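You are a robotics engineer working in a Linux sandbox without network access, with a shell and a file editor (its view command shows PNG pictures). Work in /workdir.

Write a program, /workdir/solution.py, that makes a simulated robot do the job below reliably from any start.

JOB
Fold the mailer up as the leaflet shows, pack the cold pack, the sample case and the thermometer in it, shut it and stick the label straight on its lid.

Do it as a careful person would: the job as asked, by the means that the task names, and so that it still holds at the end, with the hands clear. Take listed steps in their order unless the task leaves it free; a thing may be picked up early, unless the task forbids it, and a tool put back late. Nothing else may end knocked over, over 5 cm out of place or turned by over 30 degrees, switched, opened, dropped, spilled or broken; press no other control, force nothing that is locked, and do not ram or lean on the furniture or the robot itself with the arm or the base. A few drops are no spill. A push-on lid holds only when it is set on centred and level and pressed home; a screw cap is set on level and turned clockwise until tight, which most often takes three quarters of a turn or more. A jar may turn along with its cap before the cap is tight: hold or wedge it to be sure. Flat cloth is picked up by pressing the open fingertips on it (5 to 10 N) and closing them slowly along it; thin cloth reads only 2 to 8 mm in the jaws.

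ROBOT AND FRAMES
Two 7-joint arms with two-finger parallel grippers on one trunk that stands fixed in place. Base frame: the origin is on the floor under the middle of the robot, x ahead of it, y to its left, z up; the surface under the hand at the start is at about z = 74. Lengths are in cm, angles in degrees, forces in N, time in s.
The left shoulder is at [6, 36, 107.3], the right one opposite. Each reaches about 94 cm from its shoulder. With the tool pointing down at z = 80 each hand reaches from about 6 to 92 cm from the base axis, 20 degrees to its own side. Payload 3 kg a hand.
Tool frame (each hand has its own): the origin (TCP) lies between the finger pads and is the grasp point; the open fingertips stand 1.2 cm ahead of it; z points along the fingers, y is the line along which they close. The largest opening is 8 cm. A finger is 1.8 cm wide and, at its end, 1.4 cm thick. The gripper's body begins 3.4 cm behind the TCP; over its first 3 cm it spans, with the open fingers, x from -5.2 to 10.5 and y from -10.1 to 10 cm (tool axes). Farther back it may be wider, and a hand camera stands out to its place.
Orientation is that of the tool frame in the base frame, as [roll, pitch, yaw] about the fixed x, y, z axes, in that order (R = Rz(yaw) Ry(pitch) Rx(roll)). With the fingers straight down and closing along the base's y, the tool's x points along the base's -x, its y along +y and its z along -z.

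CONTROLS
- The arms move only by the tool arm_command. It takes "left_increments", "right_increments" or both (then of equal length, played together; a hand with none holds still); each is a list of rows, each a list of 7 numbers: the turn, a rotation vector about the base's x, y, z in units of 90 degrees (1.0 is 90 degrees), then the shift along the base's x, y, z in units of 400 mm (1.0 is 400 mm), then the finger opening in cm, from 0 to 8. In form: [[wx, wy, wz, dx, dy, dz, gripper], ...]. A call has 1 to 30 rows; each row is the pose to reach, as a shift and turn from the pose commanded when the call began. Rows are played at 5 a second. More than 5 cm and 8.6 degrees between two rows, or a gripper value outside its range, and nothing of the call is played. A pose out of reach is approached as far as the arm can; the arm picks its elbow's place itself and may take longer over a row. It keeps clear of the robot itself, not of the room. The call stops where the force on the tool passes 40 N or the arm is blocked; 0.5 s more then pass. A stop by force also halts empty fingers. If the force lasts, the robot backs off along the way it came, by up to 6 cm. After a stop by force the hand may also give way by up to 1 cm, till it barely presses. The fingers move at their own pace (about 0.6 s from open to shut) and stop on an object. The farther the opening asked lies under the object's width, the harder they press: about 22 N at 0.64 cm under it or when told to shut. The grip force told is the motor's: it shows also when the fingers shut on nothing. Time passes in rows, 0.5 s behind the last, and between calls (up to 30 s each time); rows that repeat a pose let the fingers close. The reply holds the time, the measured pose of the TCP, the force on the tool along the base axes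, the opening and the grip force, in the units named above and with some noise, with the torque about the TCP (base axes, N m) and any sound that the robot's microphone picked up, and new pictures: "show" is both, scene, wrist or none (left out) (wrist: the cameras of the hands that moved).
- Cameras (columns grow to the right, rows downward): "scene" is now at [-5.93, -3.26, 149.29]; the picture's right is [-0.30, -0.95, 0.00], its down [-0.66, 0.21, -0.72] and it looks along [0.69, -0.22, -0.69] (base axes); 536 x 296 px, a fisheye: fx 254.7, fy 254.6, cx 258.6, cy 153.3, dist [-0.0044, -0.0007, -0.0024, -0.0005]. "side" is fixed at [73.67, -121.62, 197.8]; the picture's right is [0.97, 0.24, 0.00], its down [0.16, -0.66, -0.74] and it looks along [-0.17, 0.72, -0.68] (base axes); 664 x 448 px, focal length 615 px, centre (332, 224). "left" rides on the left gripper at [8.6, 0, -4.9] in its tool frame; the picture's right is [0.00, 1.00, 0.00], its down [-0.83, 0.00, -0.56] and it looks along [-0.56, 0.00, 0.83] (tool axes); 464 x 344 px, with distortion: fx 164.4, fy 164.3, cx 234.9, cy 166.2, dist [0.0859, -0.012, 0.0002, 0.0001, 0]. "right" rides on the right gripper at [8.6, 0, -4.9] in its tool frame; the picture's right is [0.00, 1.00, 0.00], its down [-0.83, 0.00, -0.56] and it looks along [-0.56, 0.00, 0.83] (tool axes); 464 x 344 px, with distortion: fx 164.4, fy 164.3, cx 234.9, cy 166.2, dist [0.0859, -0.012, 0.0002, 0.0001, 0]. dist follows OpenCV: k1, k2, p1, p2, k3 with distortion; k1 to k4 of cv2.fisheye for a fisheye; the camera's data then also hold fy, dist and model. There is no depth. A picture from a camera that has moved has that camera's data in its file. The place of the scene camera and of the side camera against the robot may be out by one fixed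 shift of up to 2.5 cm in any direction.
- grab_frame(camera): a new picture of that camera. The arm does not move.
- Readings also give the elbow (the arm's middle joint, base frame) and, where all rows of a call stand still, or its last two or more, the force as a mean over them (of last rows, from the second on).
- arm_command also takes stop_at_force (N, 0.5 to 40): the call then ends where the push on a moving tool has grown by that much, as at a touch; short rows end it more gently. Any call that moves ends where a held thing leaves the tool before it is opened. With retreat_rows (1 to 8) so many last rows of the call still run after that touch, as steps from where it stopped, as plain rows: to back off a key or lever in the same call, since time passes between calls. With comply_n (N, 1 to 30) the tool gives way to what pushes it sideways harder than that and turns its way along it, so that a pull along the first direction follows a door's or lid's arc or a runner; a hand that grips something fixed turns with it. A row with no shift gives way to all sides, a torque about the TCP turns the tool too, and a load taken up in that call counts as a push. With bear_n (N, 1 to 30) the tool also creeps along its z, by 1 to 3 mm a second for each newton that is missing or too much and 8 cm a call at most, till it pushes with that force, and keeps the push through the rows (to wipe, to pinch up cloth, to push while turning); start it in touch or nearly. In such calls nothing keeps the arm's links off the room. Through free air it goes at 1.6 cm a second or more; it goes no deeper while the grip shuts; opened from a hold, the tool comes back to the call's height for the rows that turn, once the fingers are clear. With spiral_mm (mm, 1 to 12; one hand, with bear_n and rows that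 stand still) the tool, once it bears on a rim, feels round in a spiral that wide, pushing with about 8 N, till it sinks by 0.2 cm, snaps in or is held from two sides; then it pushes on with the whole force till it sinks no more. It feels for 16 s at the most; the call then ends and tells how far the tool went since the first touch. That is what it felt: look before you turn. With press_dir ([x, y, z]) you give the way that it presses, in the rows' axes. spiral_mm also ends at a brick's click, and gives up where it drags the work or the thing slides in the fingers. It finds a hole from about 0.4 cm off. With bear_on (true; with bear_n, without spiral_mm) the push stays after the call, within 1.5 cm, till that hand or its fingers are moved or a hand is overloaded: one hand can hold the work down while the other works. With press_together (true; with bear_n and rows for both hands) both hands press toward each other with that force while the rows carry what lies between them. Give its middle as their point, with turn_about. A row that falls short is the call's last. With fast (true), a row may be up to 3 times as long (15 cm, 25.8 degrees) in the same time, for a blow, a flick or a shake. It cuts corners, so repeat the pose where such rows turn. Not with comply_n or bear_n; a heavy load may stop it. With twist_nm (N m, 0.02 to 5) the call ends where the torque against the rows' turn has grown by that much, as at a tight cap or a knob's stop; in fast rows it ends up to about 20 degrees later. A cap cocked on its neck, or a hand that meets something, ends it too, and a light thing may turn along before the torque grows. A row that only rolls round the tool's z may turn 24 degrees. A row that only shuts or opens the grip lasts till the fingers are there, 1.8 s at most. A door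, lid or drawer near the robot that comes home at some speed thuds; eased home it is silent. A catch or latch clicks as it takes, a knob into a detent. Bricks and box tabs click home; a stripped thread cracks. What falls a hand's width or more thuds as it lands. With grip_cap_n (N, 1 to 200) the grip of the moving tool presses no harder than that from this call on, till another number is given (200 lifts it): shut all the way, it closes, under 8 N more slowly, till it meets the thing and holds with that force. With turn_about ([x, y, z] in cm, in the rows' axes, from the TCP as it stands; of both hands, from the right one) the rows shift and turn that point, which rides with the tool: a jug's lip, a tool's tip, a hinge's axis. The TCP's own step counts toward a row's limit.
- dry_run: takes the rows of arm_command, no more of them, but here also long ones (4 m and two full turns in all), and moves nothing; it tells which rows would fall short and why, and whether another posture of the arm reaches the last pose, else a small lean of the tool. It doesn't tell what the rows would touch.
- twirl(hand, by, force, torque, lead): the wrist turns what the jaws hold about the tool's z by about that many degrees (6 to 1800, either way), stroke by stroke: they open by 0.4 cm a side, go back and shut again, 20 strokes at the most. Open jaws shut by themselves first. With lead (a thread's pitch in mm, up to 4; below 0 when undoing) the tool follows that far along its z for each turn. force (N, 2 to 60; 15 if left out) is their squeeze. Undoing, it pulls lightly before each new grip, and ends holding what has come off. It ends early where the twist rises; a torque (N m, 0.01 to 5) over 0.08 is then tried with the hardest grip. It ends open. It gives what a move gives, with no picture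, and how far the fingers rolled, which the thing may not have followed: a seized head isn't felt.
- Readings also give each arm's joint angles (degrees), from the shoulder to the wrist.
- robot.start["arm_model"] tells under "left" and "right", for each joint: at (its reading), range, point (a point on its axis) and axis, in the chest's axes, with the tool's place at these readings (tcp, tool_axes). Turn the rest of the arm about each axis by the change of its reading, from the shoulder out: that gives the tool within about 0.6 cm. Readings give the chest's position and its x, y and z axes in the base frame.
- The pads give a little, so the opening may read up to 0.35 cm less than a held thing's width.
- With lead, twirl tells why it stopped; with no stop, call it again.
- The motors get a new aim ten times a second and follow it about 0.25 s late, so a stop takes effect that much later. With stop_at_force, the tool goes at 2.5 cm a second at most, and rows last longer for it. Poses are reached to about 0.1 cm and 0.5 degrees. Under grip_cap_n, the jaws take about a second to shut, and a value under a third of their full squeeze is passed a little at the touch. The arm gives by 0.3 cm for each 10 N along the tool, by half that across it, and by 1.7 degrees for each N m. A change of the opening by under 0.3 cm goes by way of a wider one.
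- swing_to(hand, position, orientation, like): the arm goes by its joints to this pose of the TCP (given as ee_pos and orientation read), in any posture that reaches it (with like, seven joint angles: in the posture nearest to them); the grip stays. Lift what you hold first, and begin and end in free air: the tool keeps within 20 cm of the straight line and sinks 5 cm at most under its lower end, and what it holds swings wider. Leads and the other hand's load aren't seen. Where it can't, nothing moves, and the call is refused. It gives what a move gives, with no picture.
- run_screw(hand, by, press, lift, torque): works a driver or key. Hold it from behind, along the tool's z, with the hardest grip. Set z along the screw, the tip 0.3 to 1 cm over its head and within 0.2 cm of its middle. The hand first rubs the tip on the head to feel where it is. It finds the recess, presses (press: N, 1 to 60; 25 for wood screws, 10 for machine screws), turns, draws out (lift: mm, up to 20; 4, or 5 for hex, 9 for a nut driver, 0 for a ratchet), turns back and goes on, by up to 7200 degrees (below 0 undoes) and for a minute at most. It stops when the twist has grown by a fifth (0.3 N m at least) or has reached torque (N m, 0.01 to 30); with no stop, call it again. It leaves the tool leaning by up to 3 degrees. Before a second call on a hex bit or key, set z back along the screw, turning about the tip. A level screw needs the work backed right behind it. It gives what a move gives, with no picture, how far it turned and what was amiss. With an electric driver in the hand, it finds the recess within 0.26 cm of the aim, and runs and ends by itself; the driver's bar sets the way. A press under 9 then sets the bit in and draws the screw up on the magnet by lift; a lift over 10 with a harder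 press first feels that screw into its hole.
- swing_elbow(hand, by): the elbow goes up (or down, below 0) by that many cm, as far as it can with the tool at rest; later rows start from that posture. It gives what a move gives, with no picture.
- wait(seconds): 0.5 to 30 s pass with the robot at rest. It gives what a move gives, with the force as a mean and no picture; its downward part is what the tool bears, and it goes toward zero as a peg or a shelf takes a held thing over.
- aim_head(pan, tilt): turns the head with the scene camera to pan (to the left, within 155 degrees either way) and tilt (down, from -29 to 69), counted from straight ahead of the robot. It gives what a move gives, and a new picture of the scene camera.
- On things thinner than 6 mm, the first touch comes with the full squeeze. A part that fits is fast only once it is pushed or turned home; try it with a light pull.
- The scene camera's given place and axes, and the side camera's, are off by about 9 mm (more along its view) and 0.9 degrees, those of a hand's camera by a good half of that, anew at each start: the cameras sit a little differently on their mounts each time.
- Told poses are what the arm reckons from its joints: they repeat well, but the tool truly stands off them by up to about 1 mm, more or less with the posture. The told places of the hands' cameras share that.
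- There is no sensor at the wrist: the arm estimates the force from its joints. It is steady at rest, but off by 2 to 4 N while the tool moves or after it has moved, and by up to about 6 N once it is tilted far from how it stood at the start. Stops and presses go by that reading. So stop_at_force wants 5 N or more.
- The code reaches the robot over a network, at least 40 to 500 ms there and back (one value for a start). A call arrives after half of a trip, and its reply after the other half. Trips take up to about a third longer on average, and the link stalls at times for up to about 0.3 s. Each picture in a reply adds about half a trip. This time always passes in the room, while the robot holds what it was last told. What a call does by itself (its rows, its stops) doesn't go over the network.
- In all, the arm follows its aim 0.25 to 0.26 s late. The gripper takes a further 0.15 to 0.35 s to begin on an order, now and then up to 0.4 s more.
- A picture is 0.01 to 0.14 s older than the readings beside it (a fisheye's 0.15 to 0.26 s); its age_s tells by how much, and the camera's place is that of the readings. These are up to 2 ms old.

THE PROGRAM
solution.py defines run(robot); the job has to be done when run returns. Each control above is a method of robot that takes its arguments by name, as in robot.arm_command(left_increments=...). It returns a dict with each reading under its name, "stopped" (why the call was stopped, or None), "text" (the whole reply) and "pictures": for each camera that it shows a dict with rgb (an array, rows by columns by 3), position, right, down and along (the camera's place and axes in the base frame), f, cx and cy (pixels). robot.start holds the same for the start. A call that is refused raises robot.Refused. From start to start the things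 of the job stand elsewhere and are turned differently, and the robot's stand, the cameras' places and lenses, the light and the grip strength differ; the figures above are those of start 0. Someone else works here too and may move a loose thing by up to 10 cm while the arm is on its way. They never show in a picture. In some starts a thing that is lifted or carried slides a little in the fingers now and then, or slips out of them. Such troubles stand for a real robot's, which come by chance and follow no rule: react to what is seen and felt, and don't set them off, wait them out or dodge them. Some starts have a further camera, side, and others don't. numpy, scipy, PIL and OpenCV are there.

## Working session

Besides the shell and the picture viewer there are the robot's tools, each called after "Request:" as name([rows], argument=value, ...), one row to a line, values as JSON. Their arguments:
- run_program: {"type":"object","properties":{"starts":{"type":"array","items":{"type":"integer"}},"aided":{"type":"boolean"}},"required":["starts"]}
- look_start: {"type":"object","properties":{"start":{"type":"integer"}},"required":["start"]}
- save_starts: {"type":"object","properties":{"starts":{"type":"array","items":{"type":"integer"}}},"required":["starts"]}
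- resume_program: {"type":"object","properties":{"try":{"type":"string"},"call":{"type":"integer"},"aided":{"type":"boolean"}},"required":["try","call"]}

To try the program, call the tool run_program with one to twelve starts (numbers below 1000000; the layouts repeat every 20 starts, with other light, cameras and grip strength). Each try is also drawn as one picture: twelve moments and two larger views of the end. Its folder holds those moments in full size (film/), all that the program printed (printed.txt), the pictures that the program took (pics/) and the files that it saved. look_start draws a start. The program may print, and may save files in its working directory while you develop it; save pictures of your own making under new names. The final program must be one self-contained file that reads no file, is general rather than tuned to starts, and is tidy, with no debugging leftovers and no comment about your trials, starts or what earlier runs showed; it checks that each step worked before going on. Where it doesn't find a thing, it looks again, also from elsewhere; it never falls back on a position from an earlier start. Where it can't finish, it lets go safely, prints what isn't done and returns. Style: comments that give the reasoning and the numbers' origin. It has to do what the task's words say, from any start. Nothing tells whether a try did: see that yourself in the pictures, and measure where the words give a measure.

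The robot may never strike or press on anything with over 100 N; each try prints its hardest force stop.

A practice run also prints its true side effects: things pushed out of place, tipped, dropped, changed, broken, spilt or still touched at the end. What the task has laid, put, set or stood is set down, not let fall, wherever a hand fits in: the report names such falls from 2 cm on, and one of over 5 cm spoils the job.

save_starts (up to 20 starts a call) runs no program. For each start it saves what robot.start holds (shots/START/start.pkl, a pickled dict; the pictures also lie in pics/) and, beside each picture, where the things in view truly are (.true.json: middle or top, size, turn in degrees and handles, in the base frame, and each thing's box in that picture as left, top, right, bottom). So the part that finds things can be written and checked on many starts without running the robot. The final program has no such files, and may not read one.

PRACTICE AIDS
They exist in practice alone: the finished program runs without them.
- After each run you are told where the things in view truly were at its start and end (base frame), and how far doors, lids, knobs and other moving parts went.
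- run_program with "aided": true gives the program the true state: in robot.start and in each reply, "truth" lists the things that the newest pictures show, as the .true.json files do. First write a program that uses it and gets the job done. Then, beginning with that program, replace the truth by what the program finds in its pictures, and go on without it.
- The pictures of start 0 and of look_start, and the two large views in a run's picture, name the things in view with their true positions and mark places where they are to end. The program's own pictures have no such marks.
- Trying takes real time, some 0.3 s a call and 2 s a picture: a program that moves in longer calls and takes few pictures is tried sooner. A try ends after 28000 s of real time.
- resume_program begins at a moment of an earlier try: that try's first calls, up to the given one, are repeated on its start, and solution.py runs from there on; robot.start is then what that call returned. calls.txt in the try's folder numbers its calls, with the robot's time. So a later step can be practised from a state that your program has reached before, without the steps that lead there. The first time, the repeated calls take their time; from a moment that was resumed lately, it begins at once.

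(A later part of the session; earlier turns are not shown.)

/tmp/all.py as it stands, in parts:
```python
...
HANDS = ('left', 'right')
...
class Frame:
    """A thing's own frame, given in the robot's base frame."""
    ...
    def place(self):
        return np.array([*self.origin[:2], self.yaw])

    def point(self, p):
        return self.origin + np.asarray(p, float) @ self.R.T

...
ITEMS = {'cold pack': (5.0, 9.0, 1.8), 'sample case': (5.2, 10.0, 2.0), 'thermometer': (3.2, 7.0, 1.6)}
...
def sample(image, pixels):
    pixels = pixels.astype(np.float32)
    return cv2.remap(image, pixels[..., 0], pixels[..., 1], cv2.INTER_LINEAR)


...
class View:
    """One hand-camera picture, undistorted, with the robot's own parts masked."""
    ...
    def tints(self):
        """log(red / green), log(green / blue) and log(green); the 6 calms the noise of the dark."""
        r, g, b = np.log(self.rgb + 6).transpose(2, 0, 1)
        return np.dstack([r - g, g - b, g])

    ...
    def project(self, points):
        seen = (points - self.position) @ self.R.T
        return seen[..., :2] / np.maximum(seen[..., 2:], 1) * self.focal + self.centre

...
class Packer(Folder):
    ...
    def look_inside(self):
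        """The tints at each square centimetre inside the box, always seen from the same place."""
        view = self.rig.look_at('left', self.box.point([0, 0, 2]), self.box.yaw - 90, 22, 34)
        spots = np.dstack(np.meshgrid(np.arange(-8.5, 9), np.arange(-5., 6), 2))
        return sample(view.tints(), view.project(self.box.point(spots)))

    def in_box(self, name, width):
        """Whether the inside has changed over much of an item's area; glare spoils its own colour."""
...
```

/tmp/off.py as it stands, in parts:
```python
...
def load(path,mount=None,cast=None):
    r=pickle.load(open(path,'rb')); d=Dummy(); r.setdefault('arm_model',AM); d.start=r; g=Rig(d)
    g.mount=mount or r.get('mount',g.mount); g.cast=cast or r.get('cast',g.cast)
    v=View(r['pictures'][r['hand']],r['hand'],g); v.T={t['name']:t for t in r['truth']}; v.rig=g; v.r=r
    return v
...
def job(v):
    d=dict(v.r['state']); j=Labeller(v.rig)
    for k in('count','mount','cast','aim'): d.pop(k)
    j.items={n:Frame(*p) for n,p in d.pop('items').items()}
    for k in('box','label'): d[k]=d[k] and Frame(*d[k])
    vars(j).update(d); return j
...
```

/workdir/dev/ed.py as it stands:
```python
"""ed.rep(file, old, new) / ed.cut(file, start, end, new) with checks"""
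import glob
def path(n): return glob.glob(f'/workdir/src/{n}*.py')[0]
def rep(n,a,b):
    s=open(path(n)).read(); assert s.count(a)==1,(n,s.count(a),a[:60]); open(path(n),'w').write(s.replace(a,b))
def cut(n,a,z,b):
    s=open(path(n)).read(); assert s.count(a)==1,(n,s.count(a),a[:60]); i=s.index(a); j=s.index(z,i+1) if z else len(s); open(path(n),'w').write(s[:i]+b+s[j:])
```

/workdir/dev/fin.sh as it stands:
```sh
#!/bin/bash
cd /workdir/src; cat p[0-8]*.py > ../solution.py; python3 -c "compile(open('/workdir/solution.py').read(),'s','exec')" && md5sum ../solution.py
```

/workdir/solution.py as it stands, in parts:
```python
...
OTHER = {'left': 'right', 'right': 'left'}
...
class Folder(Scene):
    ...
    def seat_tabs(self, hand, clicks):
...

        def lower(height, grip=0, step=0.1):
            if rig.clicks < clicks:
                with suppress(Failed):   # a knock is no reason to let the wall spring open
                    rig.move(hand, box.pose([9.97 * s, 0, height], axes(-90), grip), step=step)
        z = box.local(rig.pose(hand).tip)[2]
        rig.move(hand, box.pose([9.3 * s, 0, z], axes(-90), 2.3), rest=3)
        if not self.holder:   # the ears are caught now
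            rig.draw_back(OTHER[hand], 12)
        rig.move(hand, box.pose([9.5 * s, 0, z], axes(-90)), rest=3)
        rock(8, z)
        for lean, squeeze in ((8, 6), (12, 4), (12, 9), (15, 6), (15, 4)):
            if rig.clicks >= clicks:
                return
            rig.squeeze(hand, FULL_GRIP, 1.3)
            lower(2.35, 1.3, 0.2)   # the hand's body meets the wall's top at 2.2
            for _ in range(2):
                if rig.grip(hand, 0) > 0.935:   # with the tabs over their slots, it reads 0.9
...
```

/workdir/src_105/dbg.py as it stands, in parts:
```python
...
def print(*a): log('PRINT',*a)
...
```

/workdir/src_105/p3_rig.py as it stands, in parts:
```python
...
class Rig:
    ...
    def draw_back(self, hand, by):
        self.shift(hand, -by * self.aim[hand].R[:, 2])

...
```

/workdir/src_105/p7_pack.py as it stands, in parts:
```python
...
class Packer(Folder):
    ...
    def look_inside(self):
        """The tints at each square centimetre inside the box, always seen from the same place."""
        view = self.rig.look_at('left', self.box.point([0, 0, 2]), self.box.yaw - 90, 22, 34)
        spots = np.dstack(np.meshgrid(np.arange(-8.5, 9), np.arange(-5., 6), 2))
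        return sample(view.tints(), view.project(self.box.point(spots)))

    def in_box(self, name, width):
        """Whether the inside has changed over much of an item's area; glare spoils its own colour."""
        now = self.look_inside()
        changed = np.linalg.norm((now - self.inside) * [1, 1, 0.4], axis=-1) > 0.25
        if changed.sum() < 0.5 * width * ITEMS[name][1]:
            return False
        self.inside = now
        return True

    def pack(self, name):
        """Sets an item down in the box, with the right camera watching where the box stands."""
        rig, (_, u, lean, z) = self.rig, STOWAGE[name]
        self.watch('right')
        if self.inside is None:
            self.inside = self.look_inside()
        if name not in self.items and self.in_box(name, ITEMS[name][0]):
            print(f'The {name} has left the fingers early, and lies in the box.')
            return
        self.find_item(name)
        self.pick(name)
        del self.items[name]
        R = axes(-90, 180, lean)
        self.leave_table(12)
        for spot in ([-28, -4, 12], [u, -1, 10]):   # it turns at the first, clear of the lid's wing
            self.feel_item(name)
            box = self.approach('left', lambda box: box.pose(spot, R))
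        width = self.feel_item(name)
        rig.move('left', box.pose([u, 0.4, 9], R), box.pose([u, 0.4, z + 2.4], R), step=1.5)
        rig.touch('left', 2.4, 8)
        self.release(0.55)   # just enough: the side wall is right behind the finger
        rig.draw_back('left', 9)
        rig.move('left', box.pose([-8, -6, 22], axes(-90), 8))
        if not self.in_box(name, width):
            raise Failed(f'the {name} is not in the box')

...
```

View /workdir/pics/m.png

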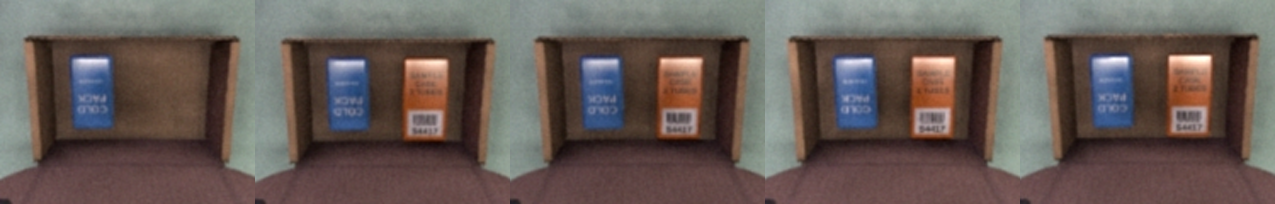

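```bash
cd /workdir/dev; cat > t.py <<'E'
from off import *
import json
def pic(f):
    j=json.load(open(f[:-4]+'.json')); j['rgb']=cv2.imread(f)[:,:,::-1].copy(); return j
base=load(glob.glob('/workdir/runs/101_start145/k020.pkl')[0]).rig
base.mount={h:np.zeros(6) for h in HANDS}
P={0:[],1:[],2:[],'no':[]}
spots=np.dstack(np.meshgrid(np.arange(-8.5,9),np.arange(-5.,6),2))
OFF=[(a,b,0) for a in(-.5,0,.5) for b in(-.5,0,.5)]
for d in sorted(glob.glob('/workdir/runs/105_*')+glob.glob('/workdir/runs/09[1257]_*')):
    fs=sorted(glob.glob(d+'/pics/*_left.png'),key=lambda f:int(f.split('/')[-1].split('_')[0])); seq=[]
    for f in fs:
        j=json.load(open(f[:-4]+'.json')); p,a=np.array(j['position']),np.array(j['along'])
        if abs(p[2]-109.3)<1.6 and abs(p[1]+2)<8 and abs(a[0]-.21)<.04 and abs(a[1])<.1:
            c=p+a*(76-p[2])/a[2]; box=Frame(c[0],c[1],np.degrees(np.arctan2(a[1],a[0]))-90)
            v=View(pic(f),'left',base); T=v.tints()
            seq.append(np.array([[sample(T,v.project(box.point(spots+o+s))) for s in (0*X,.3*X,-.3*X,.3*Y,-.3*Y)] for o in OFF]))
    k=0
    for a,b in zip(seq,seq[1:]):
        n=(np.linalg.norm((b-a)[4,0]*[1,1,.4],axis=-1)>.25).sum()
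        if n<9: P['no'].append((a,b))
        else: P[k].append((a,b)); k+=1
for tol,med in ((0,0),(0,1),(1,1),(2,1)):
 for w,th in ((.4,.25),(.7,.25),(.7,.2),(1,.25),(1,.2)):
    def cnt(a,b):
        out=[]
        for a,b in zip(a,b):
            e=b-a[0]; e=e-np.median(e[0],(0,1))*[0,0,med]; c=np.linalg.norm(e*[1,1,w],axis=-1)>th
            out.append(int([c[0].sum(),c.all(0).sum(),c.sum((1,2)).min()][tol]))
        return out
    print(tol,med,w,th,*[sorted(min(cnt(*x)) for x in P[k])[:3] for k in range(3)],'no',sorted(max(cnt(*x)) for x in P['no'])[-4:])
E
time python3 t.py
```

```text
0 0 0.4 0.25 [44, 44, 45] [22, 26, 27] [12, 12, 13] no [1, 4, 8, 10]
0 0 0.7 0.25 [44, 45, 45] [39, 42, 43] [16, 17, 19] no [6, 10, 13, 15]
0 0 0.7 0.2 [45, 46, 47] [45, 52, 52] [21, 25, 25] no [18, 22, 28, 31]
0 0 1 0.25 [45, 46, 46] [46, 51, 51] [20, 21, 24] no [17, 20, 26, 28]
0 0 1 0.2 [46, 53, 53] [52, 61, 61] [27, 29, 30] no [27, 32, 39, 40]
0 1 0.4 0.25 [44, 44, 45] [22, 28, 28] [12, 13, 13] no [1, 3, 8, 10]
0 1 0.7 0.25 [44, 45, 45] [38, 40, 42] [16, 18, 18] no [4, 5, 13, 14]
0 1 0.7 0.2 [45, 47, 47] [50, 51, 51] [21, 23, 24] no [14, 20, 20, 32]
0 1 1 0.25 [45, 46, 49] [52, 52, 53] [22, 23, 23] no [15, 17, 17, 25]
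0 1 1 0.2 [49, 51, 55] [60, 60, 64] [27, 29, 29] no [27, 27, 32, 43]
1 1 0.4 0.25 [32, 34, 39] [15, 15, 16] [9, 9, 9] no [0, 0, 0, 3]
1 1 0.7 0.25 [32, 40, 40] [26, 27, 29] [11, 12, 12] no [0, 0, 0, 3]
1 1 0.7 0.2 [42, 42, 44] [39, 40, 41] [14, 17, 17] no [1, 2, 2, 5]
1 1 1 0.25 [40, 43, 45] [39, 41, 42] [14, 14, 14] no [1, 2, 4, 5]
1 1 1 0.2 [45, 46, 47] [46, 50, 51] [21, 21, 21] no [2, 4, 8, 8]
2 1 0.4 0.25 [40, 40, 40] [22, 23, 24] [11, 11, 12] no [0, 0, 1, 5]
2 1 0.7 0.25 [41, 42, 45] [38, 39, 40] [16, 17, 17] no [0, 1, 4, 10]
2 1 0.7 0.2 [45, 45, 45] [48, 50, 51] [21, 23, 24] no [4, 7, 9, 16]
2 1 1 0.25 [45, 45, 46] [50, 52, 52] [22, 23, 23] no [2, 7, 10, 17]
2 1 1 0.2 [48, 51, 53] [59, 59, 60] [27, 29, 29] no [6, 13, 14, 24]
real	0m10.501s
user	0m10.208s
sys	0m0.504s
```

```bash
cd /workdir/dev && cat > e.py <<'E'
from ed import *
rep('p7','''        """The tints at each square centimetre inside the box, always seen from the same place."""
''','''        """The tints at five points of each square centimetre inside the box, always seen from one place."""
''')
rep('p7','''        return sample(view.tints(), view.project(self.box.point(spots)))
''','''        return np.array([sample(view.tints(), view.project(self.box.point(spots + 0.3 * way)))
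                         for way in (0 * X, X, -X, Y, -Y)])
''')
rep('p7','''        changed = np.linalg.norm((now - self.inside) * [1, 1, 0.4], axis=-1) > 0.25
        if changed.sum() < 0.5 * width * ITEMS[name][1]:
''','''        change = now - self.inside[0]
        change[..., 2] -= np.median(change[..., 2])   # the exposure differs between pictures
        # Grain stays under 0.15. All five points must differ, or a box that is 3 mm off would count.
        changed = (np.linalg.norm(change, axis=-1) > 0.2).all(0)
        if changed.sum() < 0.55 * width * ITEMS[name][1]:
''')
rep('p7',"The {name} has left the fingers early, and lies in the box.","The {name} lies in the box after all.")
E
python3 e.py; cat > t1.py <<'E'
from off import *
import json
def pic(f):
    j=json.load(open(f[:-4]+'.json')); j['rgb']=cv2.imread(f)[:,:,::-1].copy(); return j
v=load(glob.glob('/workdir/runs/101_start145/k020.pkl')[0]); base=v.rig; J=job(v)
base.mount={h:np.zeros(6) for h in HANDS}
for d in sorted(glob.glob('/workdir/runs/105_*')+glob.glob('/workdir/runs/09[1257]_*')):
    fs=sorted(glob.glob(d+'/pics/*_left.png'),key=lambda f:int(f.split('/')[-1].split('_')[0])); J.inside=None; todo=list(ITEMS); out=''
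    for f in fs:
        j=json.load(open(f[:-4]+'.json')); p,a=np.array(j['position']),np.array(j['along'])
        if abs(p[2]-109.3)<1.6 and abs(p[1]+2)<8 and abs(a[0]-.21)<.04 and abs(a[1])<.1:
            c=p+a*(76-p[2])/a[2]; J.box=Frame(c[0],c[1],np.degrees(np.arctan2(a[1],a[0]))-90)
            base.look_at=lambda *a:View(pic(f),'left',base)
            if J.inside is None: J.inside=J.look_inside()
            elif J.in_box(todo[0],ITEMS[todo[0]][0]): out+='+'; todo.pop(0)
            else: out+='-'
    print(d[-12:-9],d[-3:],out,end='; ')
E
python3 t1.py; echo; cd ..; python3 - <<'E'
import glob,json
L=[l.split() for l in open('runs/105_start164/calls.txt')]
print(' '.join(f"{l[0]}:{l[1]}{l[3][0]}" for l in L[235:345]))
print([l for l in L if len(l)>4][:5])
E
ls runs/105_start164/ runs/105_start164/film | head -30 | tr '\n' ' '
```

```text
091 100 -+++; 091 103 +++; 091 104 +++; 091 106 +++; 091 107 +++; 091 109 +++; 091 110 -+++; 091 111 +++; 091 112 +++; 091 114 -+++; 091 116 +++; 091 119 -+++; 092 101 +++; 092 102 +++; 092 104 +++; 092 105 ; 092 107 -+; 092 108 +-++; 092 109 +++; 092 110 +++; 095 105 ; 095 107 +++; 095 120 +++; 095 121 +++; 095 124 +++; 095 126 +++; 095 128 +-++; 095 132 ; 095 136 +++; 095 138 +++; 097 140 +++; 097 141 +++; 097 142 +++; 097 145 ; 097 147 +++; 097 148 +++; 097 152 +++; 097 153 +++; 097 155 +++; 097 156 +++; 097 157 +++; 097 158 +-++; 105 160 +++; 105 163 +++; 105 164 +++; 105 165 +++; 105 166 +++; 105 167 +++; 105 169 +++; 105 170 +++; 105 171 +++; 105 174 ++---+; 105 176 +++; 105 179 +++; 
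236:398.5a 237:400.5s 238:402.0a 239:406.4a 240:409.1a 241:411.9a 242:416.7a 243:419.5a 244:421.3a 245:422.3a 246:423.4s 247:424.4s 248:425.1a 249:425.2g 250:427.0a 251:428.4a 252:430.8s 253:433.5a 254:435.1a 255:437.5a 256:438.5s 257:439.3a 258:439.4g 259:440.7a 260:443.2a 261:447.9a 262:449.4a 263:451.3a 264:452.3a 265:453.1a 266:453.9a 267:455.5s 268:457.4a 269:457.5g 270:460.8a 271:467.1a 272:468.5a 273:472.9a 274:475.0a 275:475.7a 276:477.9a 277:483.9a 278:485.8a 279:486.9a 280:487.7a 281:489.7a 282:491.6s 283:493.9a 284:494.9a 285:495.7a 286:496.9a 287:498.1a 288:501.3s 289:503.8a 290:503.9g 291:506.3s 292:508.8a 293:508.8g 294:511.0a 295:511.1g 296:513.5s 297:516.1a 298:517.9a 299:519.5a 300:520.5a 301:522.2a 302:523.2a 303:524.2s 304:525.2a 305:527.9s 306:530.3a 307:531.9a 308:534.3a 309:534.4g 310:535.7a 311:539.0a 312:541.8a 313:545.2a 314:546.0a 315:550.3a 316:554.7a 317:558.1a 318:560.8a 319:566.8a 320:570.3a 321:572.1a 322:573.3a 323:573.4g 324:575.1a 325:577.1a 326:579.6s 327:582.2a 328:583.8a 329:586.2a 330:586.3g 331:587.6a 332:590.1a 333:595.0a 334:596.6a 335:598.9a 336:599.9a 337:600.8a 338:601.6a 339:604.2s 340:606.3a 341:606.4g 342:609.9a 343:612.1a 344:613.5a 345:617.8a
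[]
runs/105_start164/: calls.txt film film.png pics printed.txt solution.py  runs/105_start164/film: 00_0s.png 01_43s.png 02_81s.png 03_142s.png 04_214s.png 05_299s.png 06_412s.png 07_572s.png 08_747s.png 09_923s.png 10_1080s.png 11_1215s.png 
```

```bash
cd /workdir/dev && sed -n 182,186p ../src/p3_rig.py; sed -n 282,284p ../src/p3_rig.py; cat > e.py <<'E'
from ed import *
rep('p6','''            rig.draw_back(OTHER[hand], 12)
''','''            with suppress(Failed):   # a knock as that hand leaves the card is no reason to undo the roll
                rig.draw_back(OTHER[hand], 2)
            rig.draw_back(OTHER[hand], 10)
''')
E
python3 e.py; cd ..; dev/fin.sh; diff solution.py solution_105.py; cp solution.py solution_106.py; rm -rf src_106; cp -r src src_106
```

```text
    def sync(self, *hands):
        """Aims where the hands stand, as the robot does with both of them after any stop."""
        for hand in hands:
            self.aim[hand] = self.pose(hand)._replace(grip=self.aim[hand].grip)

    def draw_back(self, hand, by):
        self.shift(hand, -by * self.aim[hand].R[:, 2])

13c69a809d8ae0588fad3ce872f16148  ../solution.py
1520,1522c1520
<             with suppress(Failed):   # a knock as that hand leaves the card is no reason to undo the roll
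<                 rig.draw_back(OTHER[hand], 2)
<             rig.draw_back(OTHER[hand], 10)
---
>             rig.draw_back(OTHER[hand], 12)
1762c1760
<         """The tints at five points of each square centimetre inside the box, always seen from one place."""
---
>         """The tints at each square centimetre inside the box, always seen from the same place."""
1765,1766c1763
<         return np.array([sample(view.tints(), view.project(self.box.point(spots + 0.3 * way)))
<                          for way in (0 * X, X, -X, Y, -Y)])
---
>         return sample(view.tints(), view.project(self.box.point(spots)))
1771,1775c1768,1769
<         change = now - self.inside[0]
<         change[..., 2] -= np.median(change[..., 2])   # the exposure differs between pictures
<         # Grain stays under 0.15. All five points must differ, or a box that is 3 mm off would count.
<         changed = (np.linalg.norm(change, axis=-1) > 0.2).all(0)
<         if changed.sum() < 0.55 * width * ITEMS[name][1]:
---
>         changed = np.linalg.norm((now - self.inside) * [1, 1, 0.4], axis=-1) > 0.25
>         if changed.sum() < 0.5 * width * ITEMS[name][1]:
1787c1781
<             print(f'The {name} lies in the box after all.')
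---
>             print(f'The {name} has left the fingers early, and lies in the box.')
```

Request:
run_program(starts=[181,182,184,185,188,192,193,194,195,197,198,199])

```text
start 181: the program ran to its end; ended at 1046 s after 592 calls; force stops 1, the hardest at 41 N; side effects: none; picture: runs/106_start181/film.png
truly, at the start (base frame, cm): mailer middle [39.5, -2.0, 74.1], turned -118.0 degrees; cold pack middle [60.0, 33.9, 74.9], turned 33.0 degrees; mailer inside top [39.8, -2.2, 74.3], turned -118.0 degrees; sample case middle [40.0, 28.3, 75.0], turned -10.0 degrees; thermometer middle [44.4, 43.6, 74.8], turned 95.0 degrees; label middle [51.1, -34.4, 81.5], turned -114.0 degrees; mailer tuck flap middle [64.1, -15.3, 74.1], turned to -0.0 degrees (shut 90.0, open 0.0); mailer lid middle [56.2, -11.0, 74.1], turned to -0.0 degrees (shut 90.0, open 0.0); label feeder middle [54.3, -35.8, 77.7], turned -114.0 degrees; mailer right lid wing middle [50.8, -21.2, 74.1], turned to 0.0 degrees (shut 90.0, open 0.0); mailer leaflet middle [84.6, 0.0, 87.3], turned -90.0 degrees; mailer left lid wing middle [61.7, -0.9, 74.1], turned to 0.0 degrees (shut 90.0, open 0.0); mailer back wall middle [47.9, -6.5, 74.1], turned to -0.0 degrees (shut 90.0, open 0.0); mailer right back ear middle [41.7, -17.8, 74.1], turned to 0.0 degrees (shut 90.0, open 0.0); mailer left inner wall middle [49.2, 16.0, 74.1], turned to 0.0 degrees (shut 90.0, open 0.0); mailer left back ear middle [53.9, 4.9, 74.1], turned to 0.0 degrees (shut 90.0, open 0.0)
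truly, at the end (base frame, cm): mailer middle [48.0, -3.4, 74.1], turned -89.0 degrees; cold pack middle [48.8, -8.2, 75.2], turned 91.0 degrees; mailer inside top [48.4, -3.4, 74.3], turned -89.0 degrees; sample case middle [48.3, 1.3, 75.3], turned 91.0 degrees; thermometer middle [48.6, -3.4, 75.1], turned -89.0 degrees; label middle [47.8, -4.9, 80.4], turned -88.0 degrees; label feeder middle [54.3, -35.8, 77.7], turned -114.0 degrees; mailer right wall top middle [48.2, -13.4, 80.5], turned to 90.3 degrees (shut 90.0, open 0.0); mailer right outer wall middle [48.2, -13.8, 77.3], turned to 89.5 degrees (shut 90.0, open 0.0); mailer right front ear middle [44.4, -13.5, 77.4], turned to 89.5 degrees (shut 90.0, open 0.0); mailer right lid wing middle [48.4, -12.6, 77.9], turned to 89.1 degrees (shut 90.0, open 0.0); mailer right inner wall middle [48.2, -13.0, 77.3], turned to 89.1 degrees (shut 90.0, open 0.0); mailer right back ear middle [51.8, -13.3, 77.2], turned to 89.5 degrees (shut 90.0, open 0.0); mailer left wall top middle [47.8, 6.6, 80.5], turned to 86.3 degrees (shut 90.0, open 0.0); mailer left outer wall middle [47.8, 6.9, 77.3], turned to 89.6 degrees (shut 90.0, open 0.0); mailer left front ear middle [44.0, 6.5, 77.4], turned to 89.5 degrees (shut 90.0, open 0.0)
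truly, parts that move: mailer tuck flap turns from 90 (shut) to 0 (open) degrees: -0 at the start, -0.1 to 107.2 on the way, 85.6 at the end; mailer lid turns from 90 (shut) to 0 (open) degrees: -0 at the start, -1.4 to 93.6 on the way, 93.6 at the end; mailer right lid wing turns from 90 (shut) to 0 (open) degrees: 0 at the start, 0 to 168.4 on the way, 89.1 at the end; mailer left lid wing turns from 90 (shut) to 0 (open) degrees: 0 at the start, 0 to 159.6 on the way, 89.1 at the end; mailer back wall turns from 90 (shut) to 0 (open) degrees: -0 at the start, -0 to 136.1 on the way, 88.6 at the end; mailer right back ear turns from 90 (shut) to 0 (open) degrees: 0 at the start, 0 to 163.5 on the way, 89.5 at the end; mailer left inner wall turns from 90 (shut) to 0 (open) degrees: 0 at the start, 0 to 110.3 on the way, 93 at the end; mailer left back ear turns from 90 (shut) to 0 (open) degrees: 0 at the start, 0 to 169.2 on the way, 89.6 at the end

start 182: the program ran to its end; ended at 1330 s after 693 calls; force stops 0; side effects: none; picture: runs/106_start182/film.png
truly, at the start (base frame, cm): mailer middle [52.9, -2.3, 74.1], turned -90.0 degrees; cold pack middle [56.8, 33.9, 74.9], turned 95.0 degrees; mailer inside top [53.3, -2.3, 74.3], turned -90.0 degrees; sample case middle [69.3, 25.7, 75.0], turned -29.0 degrees; thermometer middle [67.8, 41.1, 74.8], turned 145.0 degrees; label middle [60.2, -29.9, 81.5], turned -124.0 degrees; mailer right back ear middle [62.2, -15.3, 74.1], turned to 0.0 degrees (shut 90.0, open 0.0); mailer right lid wing middle [71.9, -14.0, 74.1], turned to 0.0 degrees (shut 90.0, open 0.0); mailer back wall middle [62.4, -2.4, 74.1], turned to -0.0 degrees (shut 90.0, open 0.0); mailer lid middle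 [71.8, -2.5, 74.1], turned to -0.0 degrees (shut 90.0, open 0.0); mailer right outer wall middle [52.8, -15.8, 74.1], turned to 0.0 degrees (shut 90.0, open 0.0); mailer right wall top middle [52.8, -19.3, 74.1], turned to 0.0 degrees (shut 90.0, open 0.0); label feeder middle [63.1, -31.9, 77.7], turned -124.0 degrees; mailer right inner wall middle [52.7, -22.8, 74.1], turned to 0.0 degrees (shut 90.0, open 0.0); mailer tuck flap middle [80.9, -2.5, 74.1], turned to -0.0 degrees (shut 90.0, open 0.0); mailer left inner wall middle [53.0, 18.1, 74.1], turned to 0.0 degrees (shut 90.0, open 0.0)
truly, at the end (base frame, cm): mailer middle [47.5, -3.2, 74.1], turned -89.0 degrees; cold pack middle [47.5, -8.1, 75.2], turned 90.0 degrees; mailer inside top [47.9, -3.2, 74.3], turned -89.0 degrees; sample case middle [47.5, 1.3, 75.3], turned -89.0 degrees; thermometer middle [47.6, -3.4, 75.1], turned 92.0 degrees; label middle [47.2, -4.7, 80.4], turned -89.0 degrees; mailer right wall top middle [47.6, -13.2, 80.5], turned to 88.2 degrees (shut 90.0, open 0.0); label feeder middle [63.2, -31.9, 77.7], turned -125.0 degrees; mailer right outer wall middle [47.6, -13.6, 77.3], turned to 89.5 degrees (shut 90.0, open 0.0); mailer right lid wing middle [47.8, -12.4, 77.9], turned to 89.1 degrees (shut 90.0, open 0.0); mailer right front ear middle [43.7, -13.2, 77.4], turned to 89.6 degrees (shut 90.0, open 0.0); mailer right inner wall middle [47.6, -12.8, 77.4], turned to 91.2 degrees (shut 90.0, open 0.0); mailer right back ear middle [51.1, -13.2, 77.2], turned to 89.6 degrees (shut 90.0, open 0.0); mailer left wall top middle [47.4, 6.8, 80.5], turned to 85.0 degrees (shut 90.0, open 0.0); mailer left outer wall middle [47.4, 7.2, 77.3], turned to 89.6 degrees (shut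 90.0, open 0.0); mailer left front ear middle [43.6, 6.8, 77.4], turned to 89.5 degrees (shut 90.0, open 0.0)
truly, parts that move: mailer right back ear turns from 90 (shut) to 0 (open) degrees: 0 at the start, 0 to 164.2 on the way, 89.6 at the end; mailer right lid wing turns from 90 (shut) to 0 (open) degrees: 0 at the start, 0 to 166.8 on the way, 89.1 at the end; mailer back wall turns from 90 (shut) to 0 (open) degrees: -0 at the start, -0 to 136.1 on the way, 89.5 at the end; mailer lid turns from 90 (shut) to 0 (open) degrees: -0 at the start, -1.4 to 92.7 on the way, 92.7 at the end; mailer right outer wall turns from 90 (shut) to 0 (open) degrees: 0 at the start, -4.7 to 90.6 on the way, 89.5 at the end; mailer right wall top turns from 90 (shut) to 0 (open) degrees: 0 at the start, -0.8 to 98.1 on the way, 88.2 at the end; mailer right inner wall turns from 90 (shut) to 0 (open) degrees: 0 at the start, -0.6 to 108.4 on the way, 91.2 at the end; mailer tuck flap turns from 90 (shut) to 0 (open) degrees: -0 at the start, -1 to 106.4 on the way, 86.6 at the end
A try to fold the front wall failed: the front panel stands at 3 degrees only.
A try to pack the thermometer failed: the thermometer is not in the fingers.

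start 184: the program ran to its end; ended at 1066 s after 603 calls; force stops 0; side effects: none; picture: runs/106_start184/film.png
truly, at the start (base frame, cm): mailer middle [38.1, -4.2, 74.1], turned -112.0 degrees; cold pack middle [60.7, 26.3, 74.9], turned -154.0 degrees; mailer inside top [38.5, -4.4, 74.3], turned -112.0 degrees; sample case middle [42.6, 44.2, 75.0], turned 91.0 degrees; thermometer middle [42.0, 27.4, 74.8], turned 145.0 degrees; label middle [57.4, -38.0, 81.5], turned -80.0 degrees; mailer right lid wing middle [51.4, -22.2, 74.1], turned to 0.0 degrees (shut 90.0, open 0.0); mailer lid middle [55.6, -11.4, 74.1], turned to -0.0 degrees (shut 90.0, open 0.0); mailer right back ear middle [42.0, -19.7, 74.1], turned to 0.0 degrees (shut 90.0, open 0.0); mailer tuck flap middle [64.0, -14.9, 74.1], turned to -0.0 degrees (shut 90.0, open 0.0); mailer back wall middle [47.0, -7.9, 74.1], turned to -0.0 degrees (shut 90.0, open 0.0); label feeder middle [60.9, -37.4, 77.7], turned -80.0 degrees; mailer right outer wall middle [33.0, -16.7, 74.1], turned to 0.0 degrees (shut 90.0, open 0.0); mailer left lid wing middle [60.1, -0.8, 74.1], turned to 0.0 degrees (shut 90.0, open 0.0); mailer left inner wall middle [45.9, 14.7, 74.1], turned to 0.0 degrees (shut 90.0, open 0.0); mailer right wall top middle [31.7, -19.9, 74.1], turned to 0.0 degrees (shut 90.0, open 0.0)
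truly, at the end (base frame, cm): mailer middle [46.7, 0.8, 74.1], turned -90.0 degrees; cold pack middle [47.2, -4.0, 75.2], turned -90.0 degrees; mailer inside top [47.1, 0.8, 74.3], turned -90.0 degrees; sample case middle [46.9, 5.6, 75.3], turned 90.0 degrees; thermometer middle [46.9, 0.8, 75.1], turned 90.0 degrees; label middle [46.4, -0.7, 80.4], turned -89.0 degrees; label feeder middle [60.9, -37.4, 77.7], turned -80.0 degrees; mailer left wall top middle [46.7, 10.8, 80.5], turned to 85.0 degrees (shut 90.0, open 0.0); mailer right wall top middle [46.8, -9.2, 80.5], turned to 88.3 degrees (shut 90.0, open 0.0); mailer left outer wall middle [46.7, 11.2, 77.3], turned to 89.6 degrees (shut 90.0, open 0.0); mailer left lid wing middle [46.9, 10.0, 77.9], turned to 89.4 degrees (shut 90.0, open 0.0); mailer left inner wall middle [46.7, 10.4, 77.4], turned to 94.3 degrees (shut 90.0, open 0.0); mailer left front ear middle [42.8, 10.8, 77.4], turned to 89.5 degrees (shut 90.0, open 0.0); mailer left back ear middle [50.3, 10.8, 77.2], turned to 89.6 degrees (shut 90.0, open 0.0); mailer right outer wall middle [46.8, -9.5, 77.3], turned to 89.5 degrees (shut 90.0, open 0.0); mailer right lid wing middle [47.0, -8.4, 77.9], turned to 89.7 degrees (shut 90.0, open 0.0)
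truly, parts that move: mailer right lid wing turns from 90 (shut) to 0 (open) degrees: 0 at the start, 0 to 168.9 on the way, 89.7 at the end; mailer lid turns from 90 (shut) to 0 (open) degrees: -0 at the start, -1.4 to 93.3 on the way, 93.3 at the end; mailer right back ear turns from 90 (shut) to 0 (open) degrees: 0 at the start, 0 to 163.3 on the way, 89.6 at the end; mailer tuck flap turns from 90 (shut) to 0 (open) degrees: -0 at the start, -0.1 to 107 on the way, 85.9 at the end; mailer back wall turns from 90 (shut) to 0 (open) degrees: -0 at the start, -0 to 136 on the way, 88.8 at the end; mailer right outer wall turns from 90 (shut) to 0 (open) degrees: 0 at the start, -0.8 to 90.4 on the way, 89.5 at the end; mailer left lid wing turns from 90 (shut) to 0 (open) degrees: 0 at the start, -1.9 to 166.8 on the way, 89.4 at the end; mailer left inner wall turns from 90 (shut) to 0 (open) degrees: 0 at the start, 0 to 110.3 on the way, 94.3 at the end

start 185: the program ran to its end; ended at 1259 s after 647 calls; force stops 0; side effects: none; picture: runs/106_start185/film.png
truly, at the start (base frame, cm): mailer middle [37.0, -1.4, 74.1], turned -85.0 degrees; cold pack middle [48.1, 35.5, 74.9], turned -144.0 degrees; mailer inside top [37.4, -1.4, 74.3], turned -85.0 degrees; sample case middle [34.5, 32.2, 75.0], turned -101.0 degrees; thermometer middle [57.7, 28.6, 74.8], turned -161.0 degrees; label middle [60.8, -24.7, 81.5], turned -81.0 degrees; label feeder middle [64.3, -24.2, 77.7], turned -81.0 degrees; mailer right lid wing middle [56.9, -11.4, 74.1], turned to 0.0 degrees (shut 90.0, open 0.0); mailer leaflet middle [84.6, 0.0, 87.3], turned -90.0 degrees; mailer tuck flap middle [64.8, 0.8, 74.1], turned to -0.0 degrees (shut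 90.0, open 0.0); mailer lid middle [55.8, 0.1, 74.1], turned to -0.0 degrees (shut 90.0, open 0.0); mailer right back ear middle [47.4, -13.5, 74.1], turned to 0.0 degrees (shut 90.0, open 0.0); mailer back wall middle [46.5, -0.6, 74.1], turned to -0.0 degrees (shut 90.0, open 0.0); mailer left lid wing middle [55.0, 11.6, 74.1], turned to 0.0 degrees (shut 90.0, open 0.0); mailer right outer wall middle [38.0, -14.9, 74.1], turned to 0.0 degrees (shut 90.0, open 0.0); mailer right wall top middle [38.3, -18.3, 74.1], turned to 0.0 degrees (shut 90.0, open 0.0)
truly, at the end (base frame, cm): mailer middle [47.7, -2.3, 74.1], turned -90.0 degrees; cold pack middle [48.3, -7.2, 75.2], turned -91.0 degrees; mailer inside top [48.1, -2.3, 74.3], turned -90.0 degrees; sample case middle [48.2, 2.4, 75.3], turned -92.0 degrees; thermometer middle [48.3, -2.6, 75.1], turned -91.0 degrees; label middle [47.4, -3.8, 80.4], turned -89.0 degrees; mailer right wall top middle [47.7, -12.3, 80.5], turned to 89.0 degrees (shut 90.0, open 0.0); mailer right outer wall middle [47.7, -12.7, 77.3], turned to 89.5 degrees (shut 90.0, open 0.0); label feeder middle [64.3, -24.2, 77.7], turned -81.0 degrees; mailer right lid wing middle [47.9, -11.5, 77.9], turned to 89.1 degrees (shut 90.0, open 0.0); mailer right front ear middle [43.9, -12.3, 77.4], turned to 89.5 degrees (shut 90.0, open 0.0); mailer right inner wall middle [47.7, -12.0, 77.4], turned to 90.3 degrees (shut 90.0, open 0.0); mailer right back ear middle [51.3, -12.3, 77.2], turned to 89.6 degrees (shut 90.0, open 0.0); mailer left wall top middle [47.7, 7.7, 80.5], turned to 86.4 degrees (shut 90.0, open 0.0); mailer left outer wall middle [47.7, 8.0, 77.3], turned to 89.6 degrees (shut 90.0, open 0.0); mailer left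 front ear middle [43.8, 7.7, 77.4], turned to 89.5 degrees (shut 90.0, open 0.0)
truly, parts that move: mailer right lid wing turns from 90 (shut) to 0 (open) degrees: 0 at the start, 0 to 165.8 on the way, 89.1 at the end; mailer tuck flap turns from 90 (shut) to 0 (open) degrees: -0 at the start, -0 to 105.2 on the way, 86.1 at the end; mailer lid turns from 90 (shut) to 0 (open) degrees: -0 at the start, -1.6 to 93.1 on the way, 93.1 at the end; mailer right back ear turns from 90 (shut) to 0 (open) degrees: 0 at the start, 0 to 164.1 on the way, 89.6 at the end; mailer back wall turns from 90 (shut) to 0 (open) degrees: -0 at the start, -0 to 135.8 on the way, 89 at the end; mailer left lid wing turns from 90 (shut) to 0 (open) degrees: 0 at the start, 0 to 166.8 on the way, 90.3 at the end; mailer right outer wall turns from 90 (shut) to 0 (open) degrees: 0 at the start, -2.7 to 90.5 on the way, 89.5 at the end; mailer right wall top turns from 90 (shut) to 0 (open) degrees: 0 at the start, -0.3 to 98.9 on the way, 89 at the end

start 188: the program ran to its end; ended at 1455 s after 684 calls; force stops 0; side effects: none; picture: runs/106_start188/film.png
truly, at the start (base frame, cm): mailer middle [37.8, -4.3, 74.1], turned -78.0 degrees; cold pack middle [33.5, 32.3, 74.9], turned 127.0 degrees; mailer inside top [38.2, -4.2, 74.3], turned -78.0 degrees; sample case middle [51.3, 37.5, 75.0], turned -67.0 degrees; thermometer middle [43.9, 47.2, 74.8], turned -26.0 degrees; label middle [60.2, -28.3, 81.5], turned -61.0 degrees; label feeder middle [63.3, -26.5, 77.7], turned -61.0 degrees; mailer right lid wing middle [58.9, -11.7, 74.1], turned to 0.0 degrees (shut 90.0, open 0.0); mailer tuck flap middle [65.2, 1.5, 74.1], turned to -0.0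 degrees (shut 90.0, open 0.0); mailer leaflet middle [85.2, 1.9, 87.3], turned -90.0 degrees; mailer lid middle [56.4, -0.4, 74.1], turned to -0.0 degrees (shut 90.0, open 0.0); mailer right back ear middle [49.7, -14.9, 74.1], turned to 0.0 degrees (shut 90.0, open 0.0); mailer back wall middle [47.2, -2.3, 74.1], turned to -0.0 degrees (shut 90.0, open 0.0); mailer right outer wall middle [40.6, -17.5, 74.1], turned to 0.0 degrees (shut 90.0, open 0.0); mailer right wall top middle [41.3, -20.9, 74.1], turned to 0.0 degrees (shut 90.0, open 0.0); mailer right inner wall middle [42.1, -24.3, 74.1], turned to 0.0 degrees (shut 90.0, open 0.0)
truly, at the end (base frame, cm): mailer middle [47.7, -3.3, 74.1], turned -90.0 degrees; cold pack middle [48.4, -8.2, 75.2], turned -91.0 degrees; mailer inside top [48.1, -3.3, 74.3], turned -90.0 degrees; sample case middle [48.4, 1.3, 75.3], turned 89.0 degrees; thermometer middle [48.1, -3.4, 75.1], turned -90.0 degrees; label middle [47.5, -4.9, 80.4], turned -90.0 degrees; mailer right wall top middle [47.7, -13.3, 80.5], turned to 87.8 degrees (shut 90.0, open 0.0); label feeder middle [63.3, -26.5, 77.7], turned -61.0 degrees; mailer right outer wall middle [47.7, -13.7, 77.3], turned to 89.5 degrees (shut 90.0, open 0.0); mailer right lid wing middle [47.9, -12.5, 77.9], turned to 90.5 degrees (shut 90.0, open 0.0); mailer right front ear middle [43.8, -13.3, 77.4], turned to 89.6 degrees (shut 90.0, open 0.0); mailer right inner wall middle [47.7, -13.0, 77.4], turned to 91.5 degrees (shut 90.0, open 0.0); mailer right back ear middle [51.2, -13.4, 77.2], turned to 89.6 degrees (shut 90.0, open 0.0); mailer left wall top middle [47.8, 6.7, 80.5], turned to 86.3 degrees (shut 90.0, open 0.0); mailer left outer wall middle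 [47.8, 7.0, 77.3], turned to 89.6 degrees (shut 90.0, open 0.0); mailer left front ear middle [44.0, 6.7, 77.4], turned to 89.5 degrees (shut 90.0, open 0.0)
truly, parts that move: mailer right lid wing turns from 90 (shut) to 0 (open) degrees: 0 at the start, 0 to 169.8 on the way, 90.5 at the end; mailer tuck flap turns from 90 (shut) to 0 (open) degrees: -0 at the start, -0 to 106.7 on the way, 86.4 at the end; mailer lid turns from 90 (shut) to 0 (open) degrees: -0 at the start, -1.7 to 92.8 on the way, 92.8 at the end; mailer right back ear turns from 90 (shut) to 0 (open) degrees: 0 at the start, 0 to 164.1 on the way, 89.6 at the end; mailer back wall turns from 90 (shut) to 0 (open) degrees: -0 at the start, -0 to 135.6 on the way, 89.3 at the end; mailer right outer wall turns from 90 (shut) to 0 (open) degrees: 0 at the start, -0.4 to 90.6 on the way, 89.5 at the end; mailer right wall top turns from 90 (shut) to 0 (open) degrees: 0 at the start, 0 to 98.8 on the way, 87.8 at the end; mailer right inner wall turns from 90 (shut) to 0 (open) degrees: 0 at the start, 0 to 110.2 on the way, 91.5 at the end
A try to pack the sample case failed: the sample case is not in the fingers.

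start 192: the program ran to its end; ended at 1289 s after 617 calls; force stops 0; side effects: none; picture: runs/106_start192/film.png
truly, at the start (base frame, cm): mailer middle [39.2, 4.1, 74.1], turned -113.0 degrees; cold pack middle [48.1, 34.2, 74.9], turned 38.0 degrees; mailer inside top [39.6, 3.9, 74.3], turned -113.0 degrees; sample case middle [38.7, 44.4, 75.0], turned 85.0 degrees; thermometer middle [49.7, 47.3, 74.8], turned 38.0 degrees; label middle [61.5, -30.8, 81.5], turned -80.0 degrees; mailer right back ear middle [42.9, -11.4, 74.1], turned to 0.0 degrees (shut 90.0, open 0.0); mailer right lid wing middle [52.2, -14.0, 74.1], turned to 0.0 degrees (shut 90.0, open 0.0); mailer back wall middle [48.0, 0.3, 74.1], turned to -0.0 degrees (shut 90.0, open 0.0); mailer lid middle [56.7, -3.4, 74.1], turned to -0.0 degrees (shut 90.0, open 0.0); mailer left inner wall middle [47.3, 22.9, 74.1], turned to 0.0 degrees (shut 90.0, open 0.0); mailer right outer wall middle [33.9, -8.3, 74.1], turned to 0.0 degrees (shut 90.0, open 0.0); mailer right wall top middle [32.6, -11.5, 74.1], turned to 0.0 degrees (shut 90.0, open 0.0); mailer left wall top middle [45.9, 19.7, 74.1], turned to 0.0 degrees (shut 90.0, open 0.0); mailer tuck flap middle [65.0, -6.9, 74.1], turned to -0.0 degrees (shut 90.0, open 0.0); mailer right inner wall middle [31.2, -14.7, 74.1], turned to 0.0 degrees (shut 90.0, open 0.0)
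truly, at the end (base frame, cm): mailer middle [47.5, -3.1, 74.1], turned -90.0 degrees; cold pack middle [47.9, -7.9, 75.2], turned 90.0 degrees; mailer inside top [47.9, -3.1, 74.3], turned -90.0 degrees; sample case middle [47.5, 1.8, 75.3], turned -91.0 degrees; thermometer middle [47.7, -3.0, 75.1], turned 90.0 degrees; label middle [47.5, -4.7, 80.4], turned -89.0 degrees; mailer right wall top middle [47.5, -13.1, 80.5], turned to 88.4 degrees (shut 90.0, open 0.0); mailer right outer wall middle [47.5, -13.4, 77.3], turned to 89.5 degrees (shut 90.0, open 0.0); label feeder middle [65.0, -30.2, 77.7], turned -80.0 degrees; mailer right lid wing middle [47.8, -12.3, 77.9], turned to 89.1 degrees (shut 90.0, open 0.0); mailer right front ear middle [43.7, -13.1, 77.4], turned to 89.6 degrees (shut 90.0, open 0.0); mailer right inner wall middle [47.5, -12.7, 77.4], turned to 90.9 degrees (shut 90.0, open 0.0); mailer right back ear middle [51.2, -13.1, 77.2], turned to 89.5 degrees (shut 90.0, open 0.0); mailer left wall top middle [47.4, 6.9, 80.5], turned to 85.1 degrees (shut 90.0, open 0.0); mailer left outer wall middle [47.4, 7.3, 77.3], turned to 89.6 degrees (shut 90.0, open 0.0); mailer left front ear middle [43.5, 6.9, 77.4], turned to 89.5 degrees (shut 90.0, open 0.0)
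truly, parts that move: mailer right back ear turns from 90 (shut) to 0 (open) degrees: 0 at the start, 0 to 164.4 on the way, 89.5 at the end; mailer right lid wing turns from 90 (shut) to 0 (open) degrees: 0 at the start, 0 to 165.3 on the way, 89.1 at the end; mailer back wall turns from 90 (shut) to 0 (open) degrees: -0 at the start, -0 to 135.9 on the way, 88.5 at the end; mailer lid turns from 90 (shut) to 0 (open) degrees: -0 at the start, -1.6 to 93.6 on the way, 93.6 at the end; mailer left inner wall turns from 90 (shut) to 0 (open) degrees: 0 at the start, 0 to 110.9 on the way, 94.2 at the end; mailer right outer wall turns from 90 (shut) to 0 (open) degrees: 0 at the start, -0.5 to 90.6 on the way, 89.5 at the end; mailer right wall top turns from 90 (shut) to 0 (open) degrees: 0 at the start, 0 to 95.4 on the way, 88.4 at the end; mailer left wall top turns from 90 (shut) to 0 (open) degrees: 0 at the start, 0 to 98.5 on the way, 85.1 at the end

start 193: the program ran to its end; ended at 1064 s after 616 calls; force stops 1, the hardest at 40 N; side effects: none; picture: runs/106_start193/film.png
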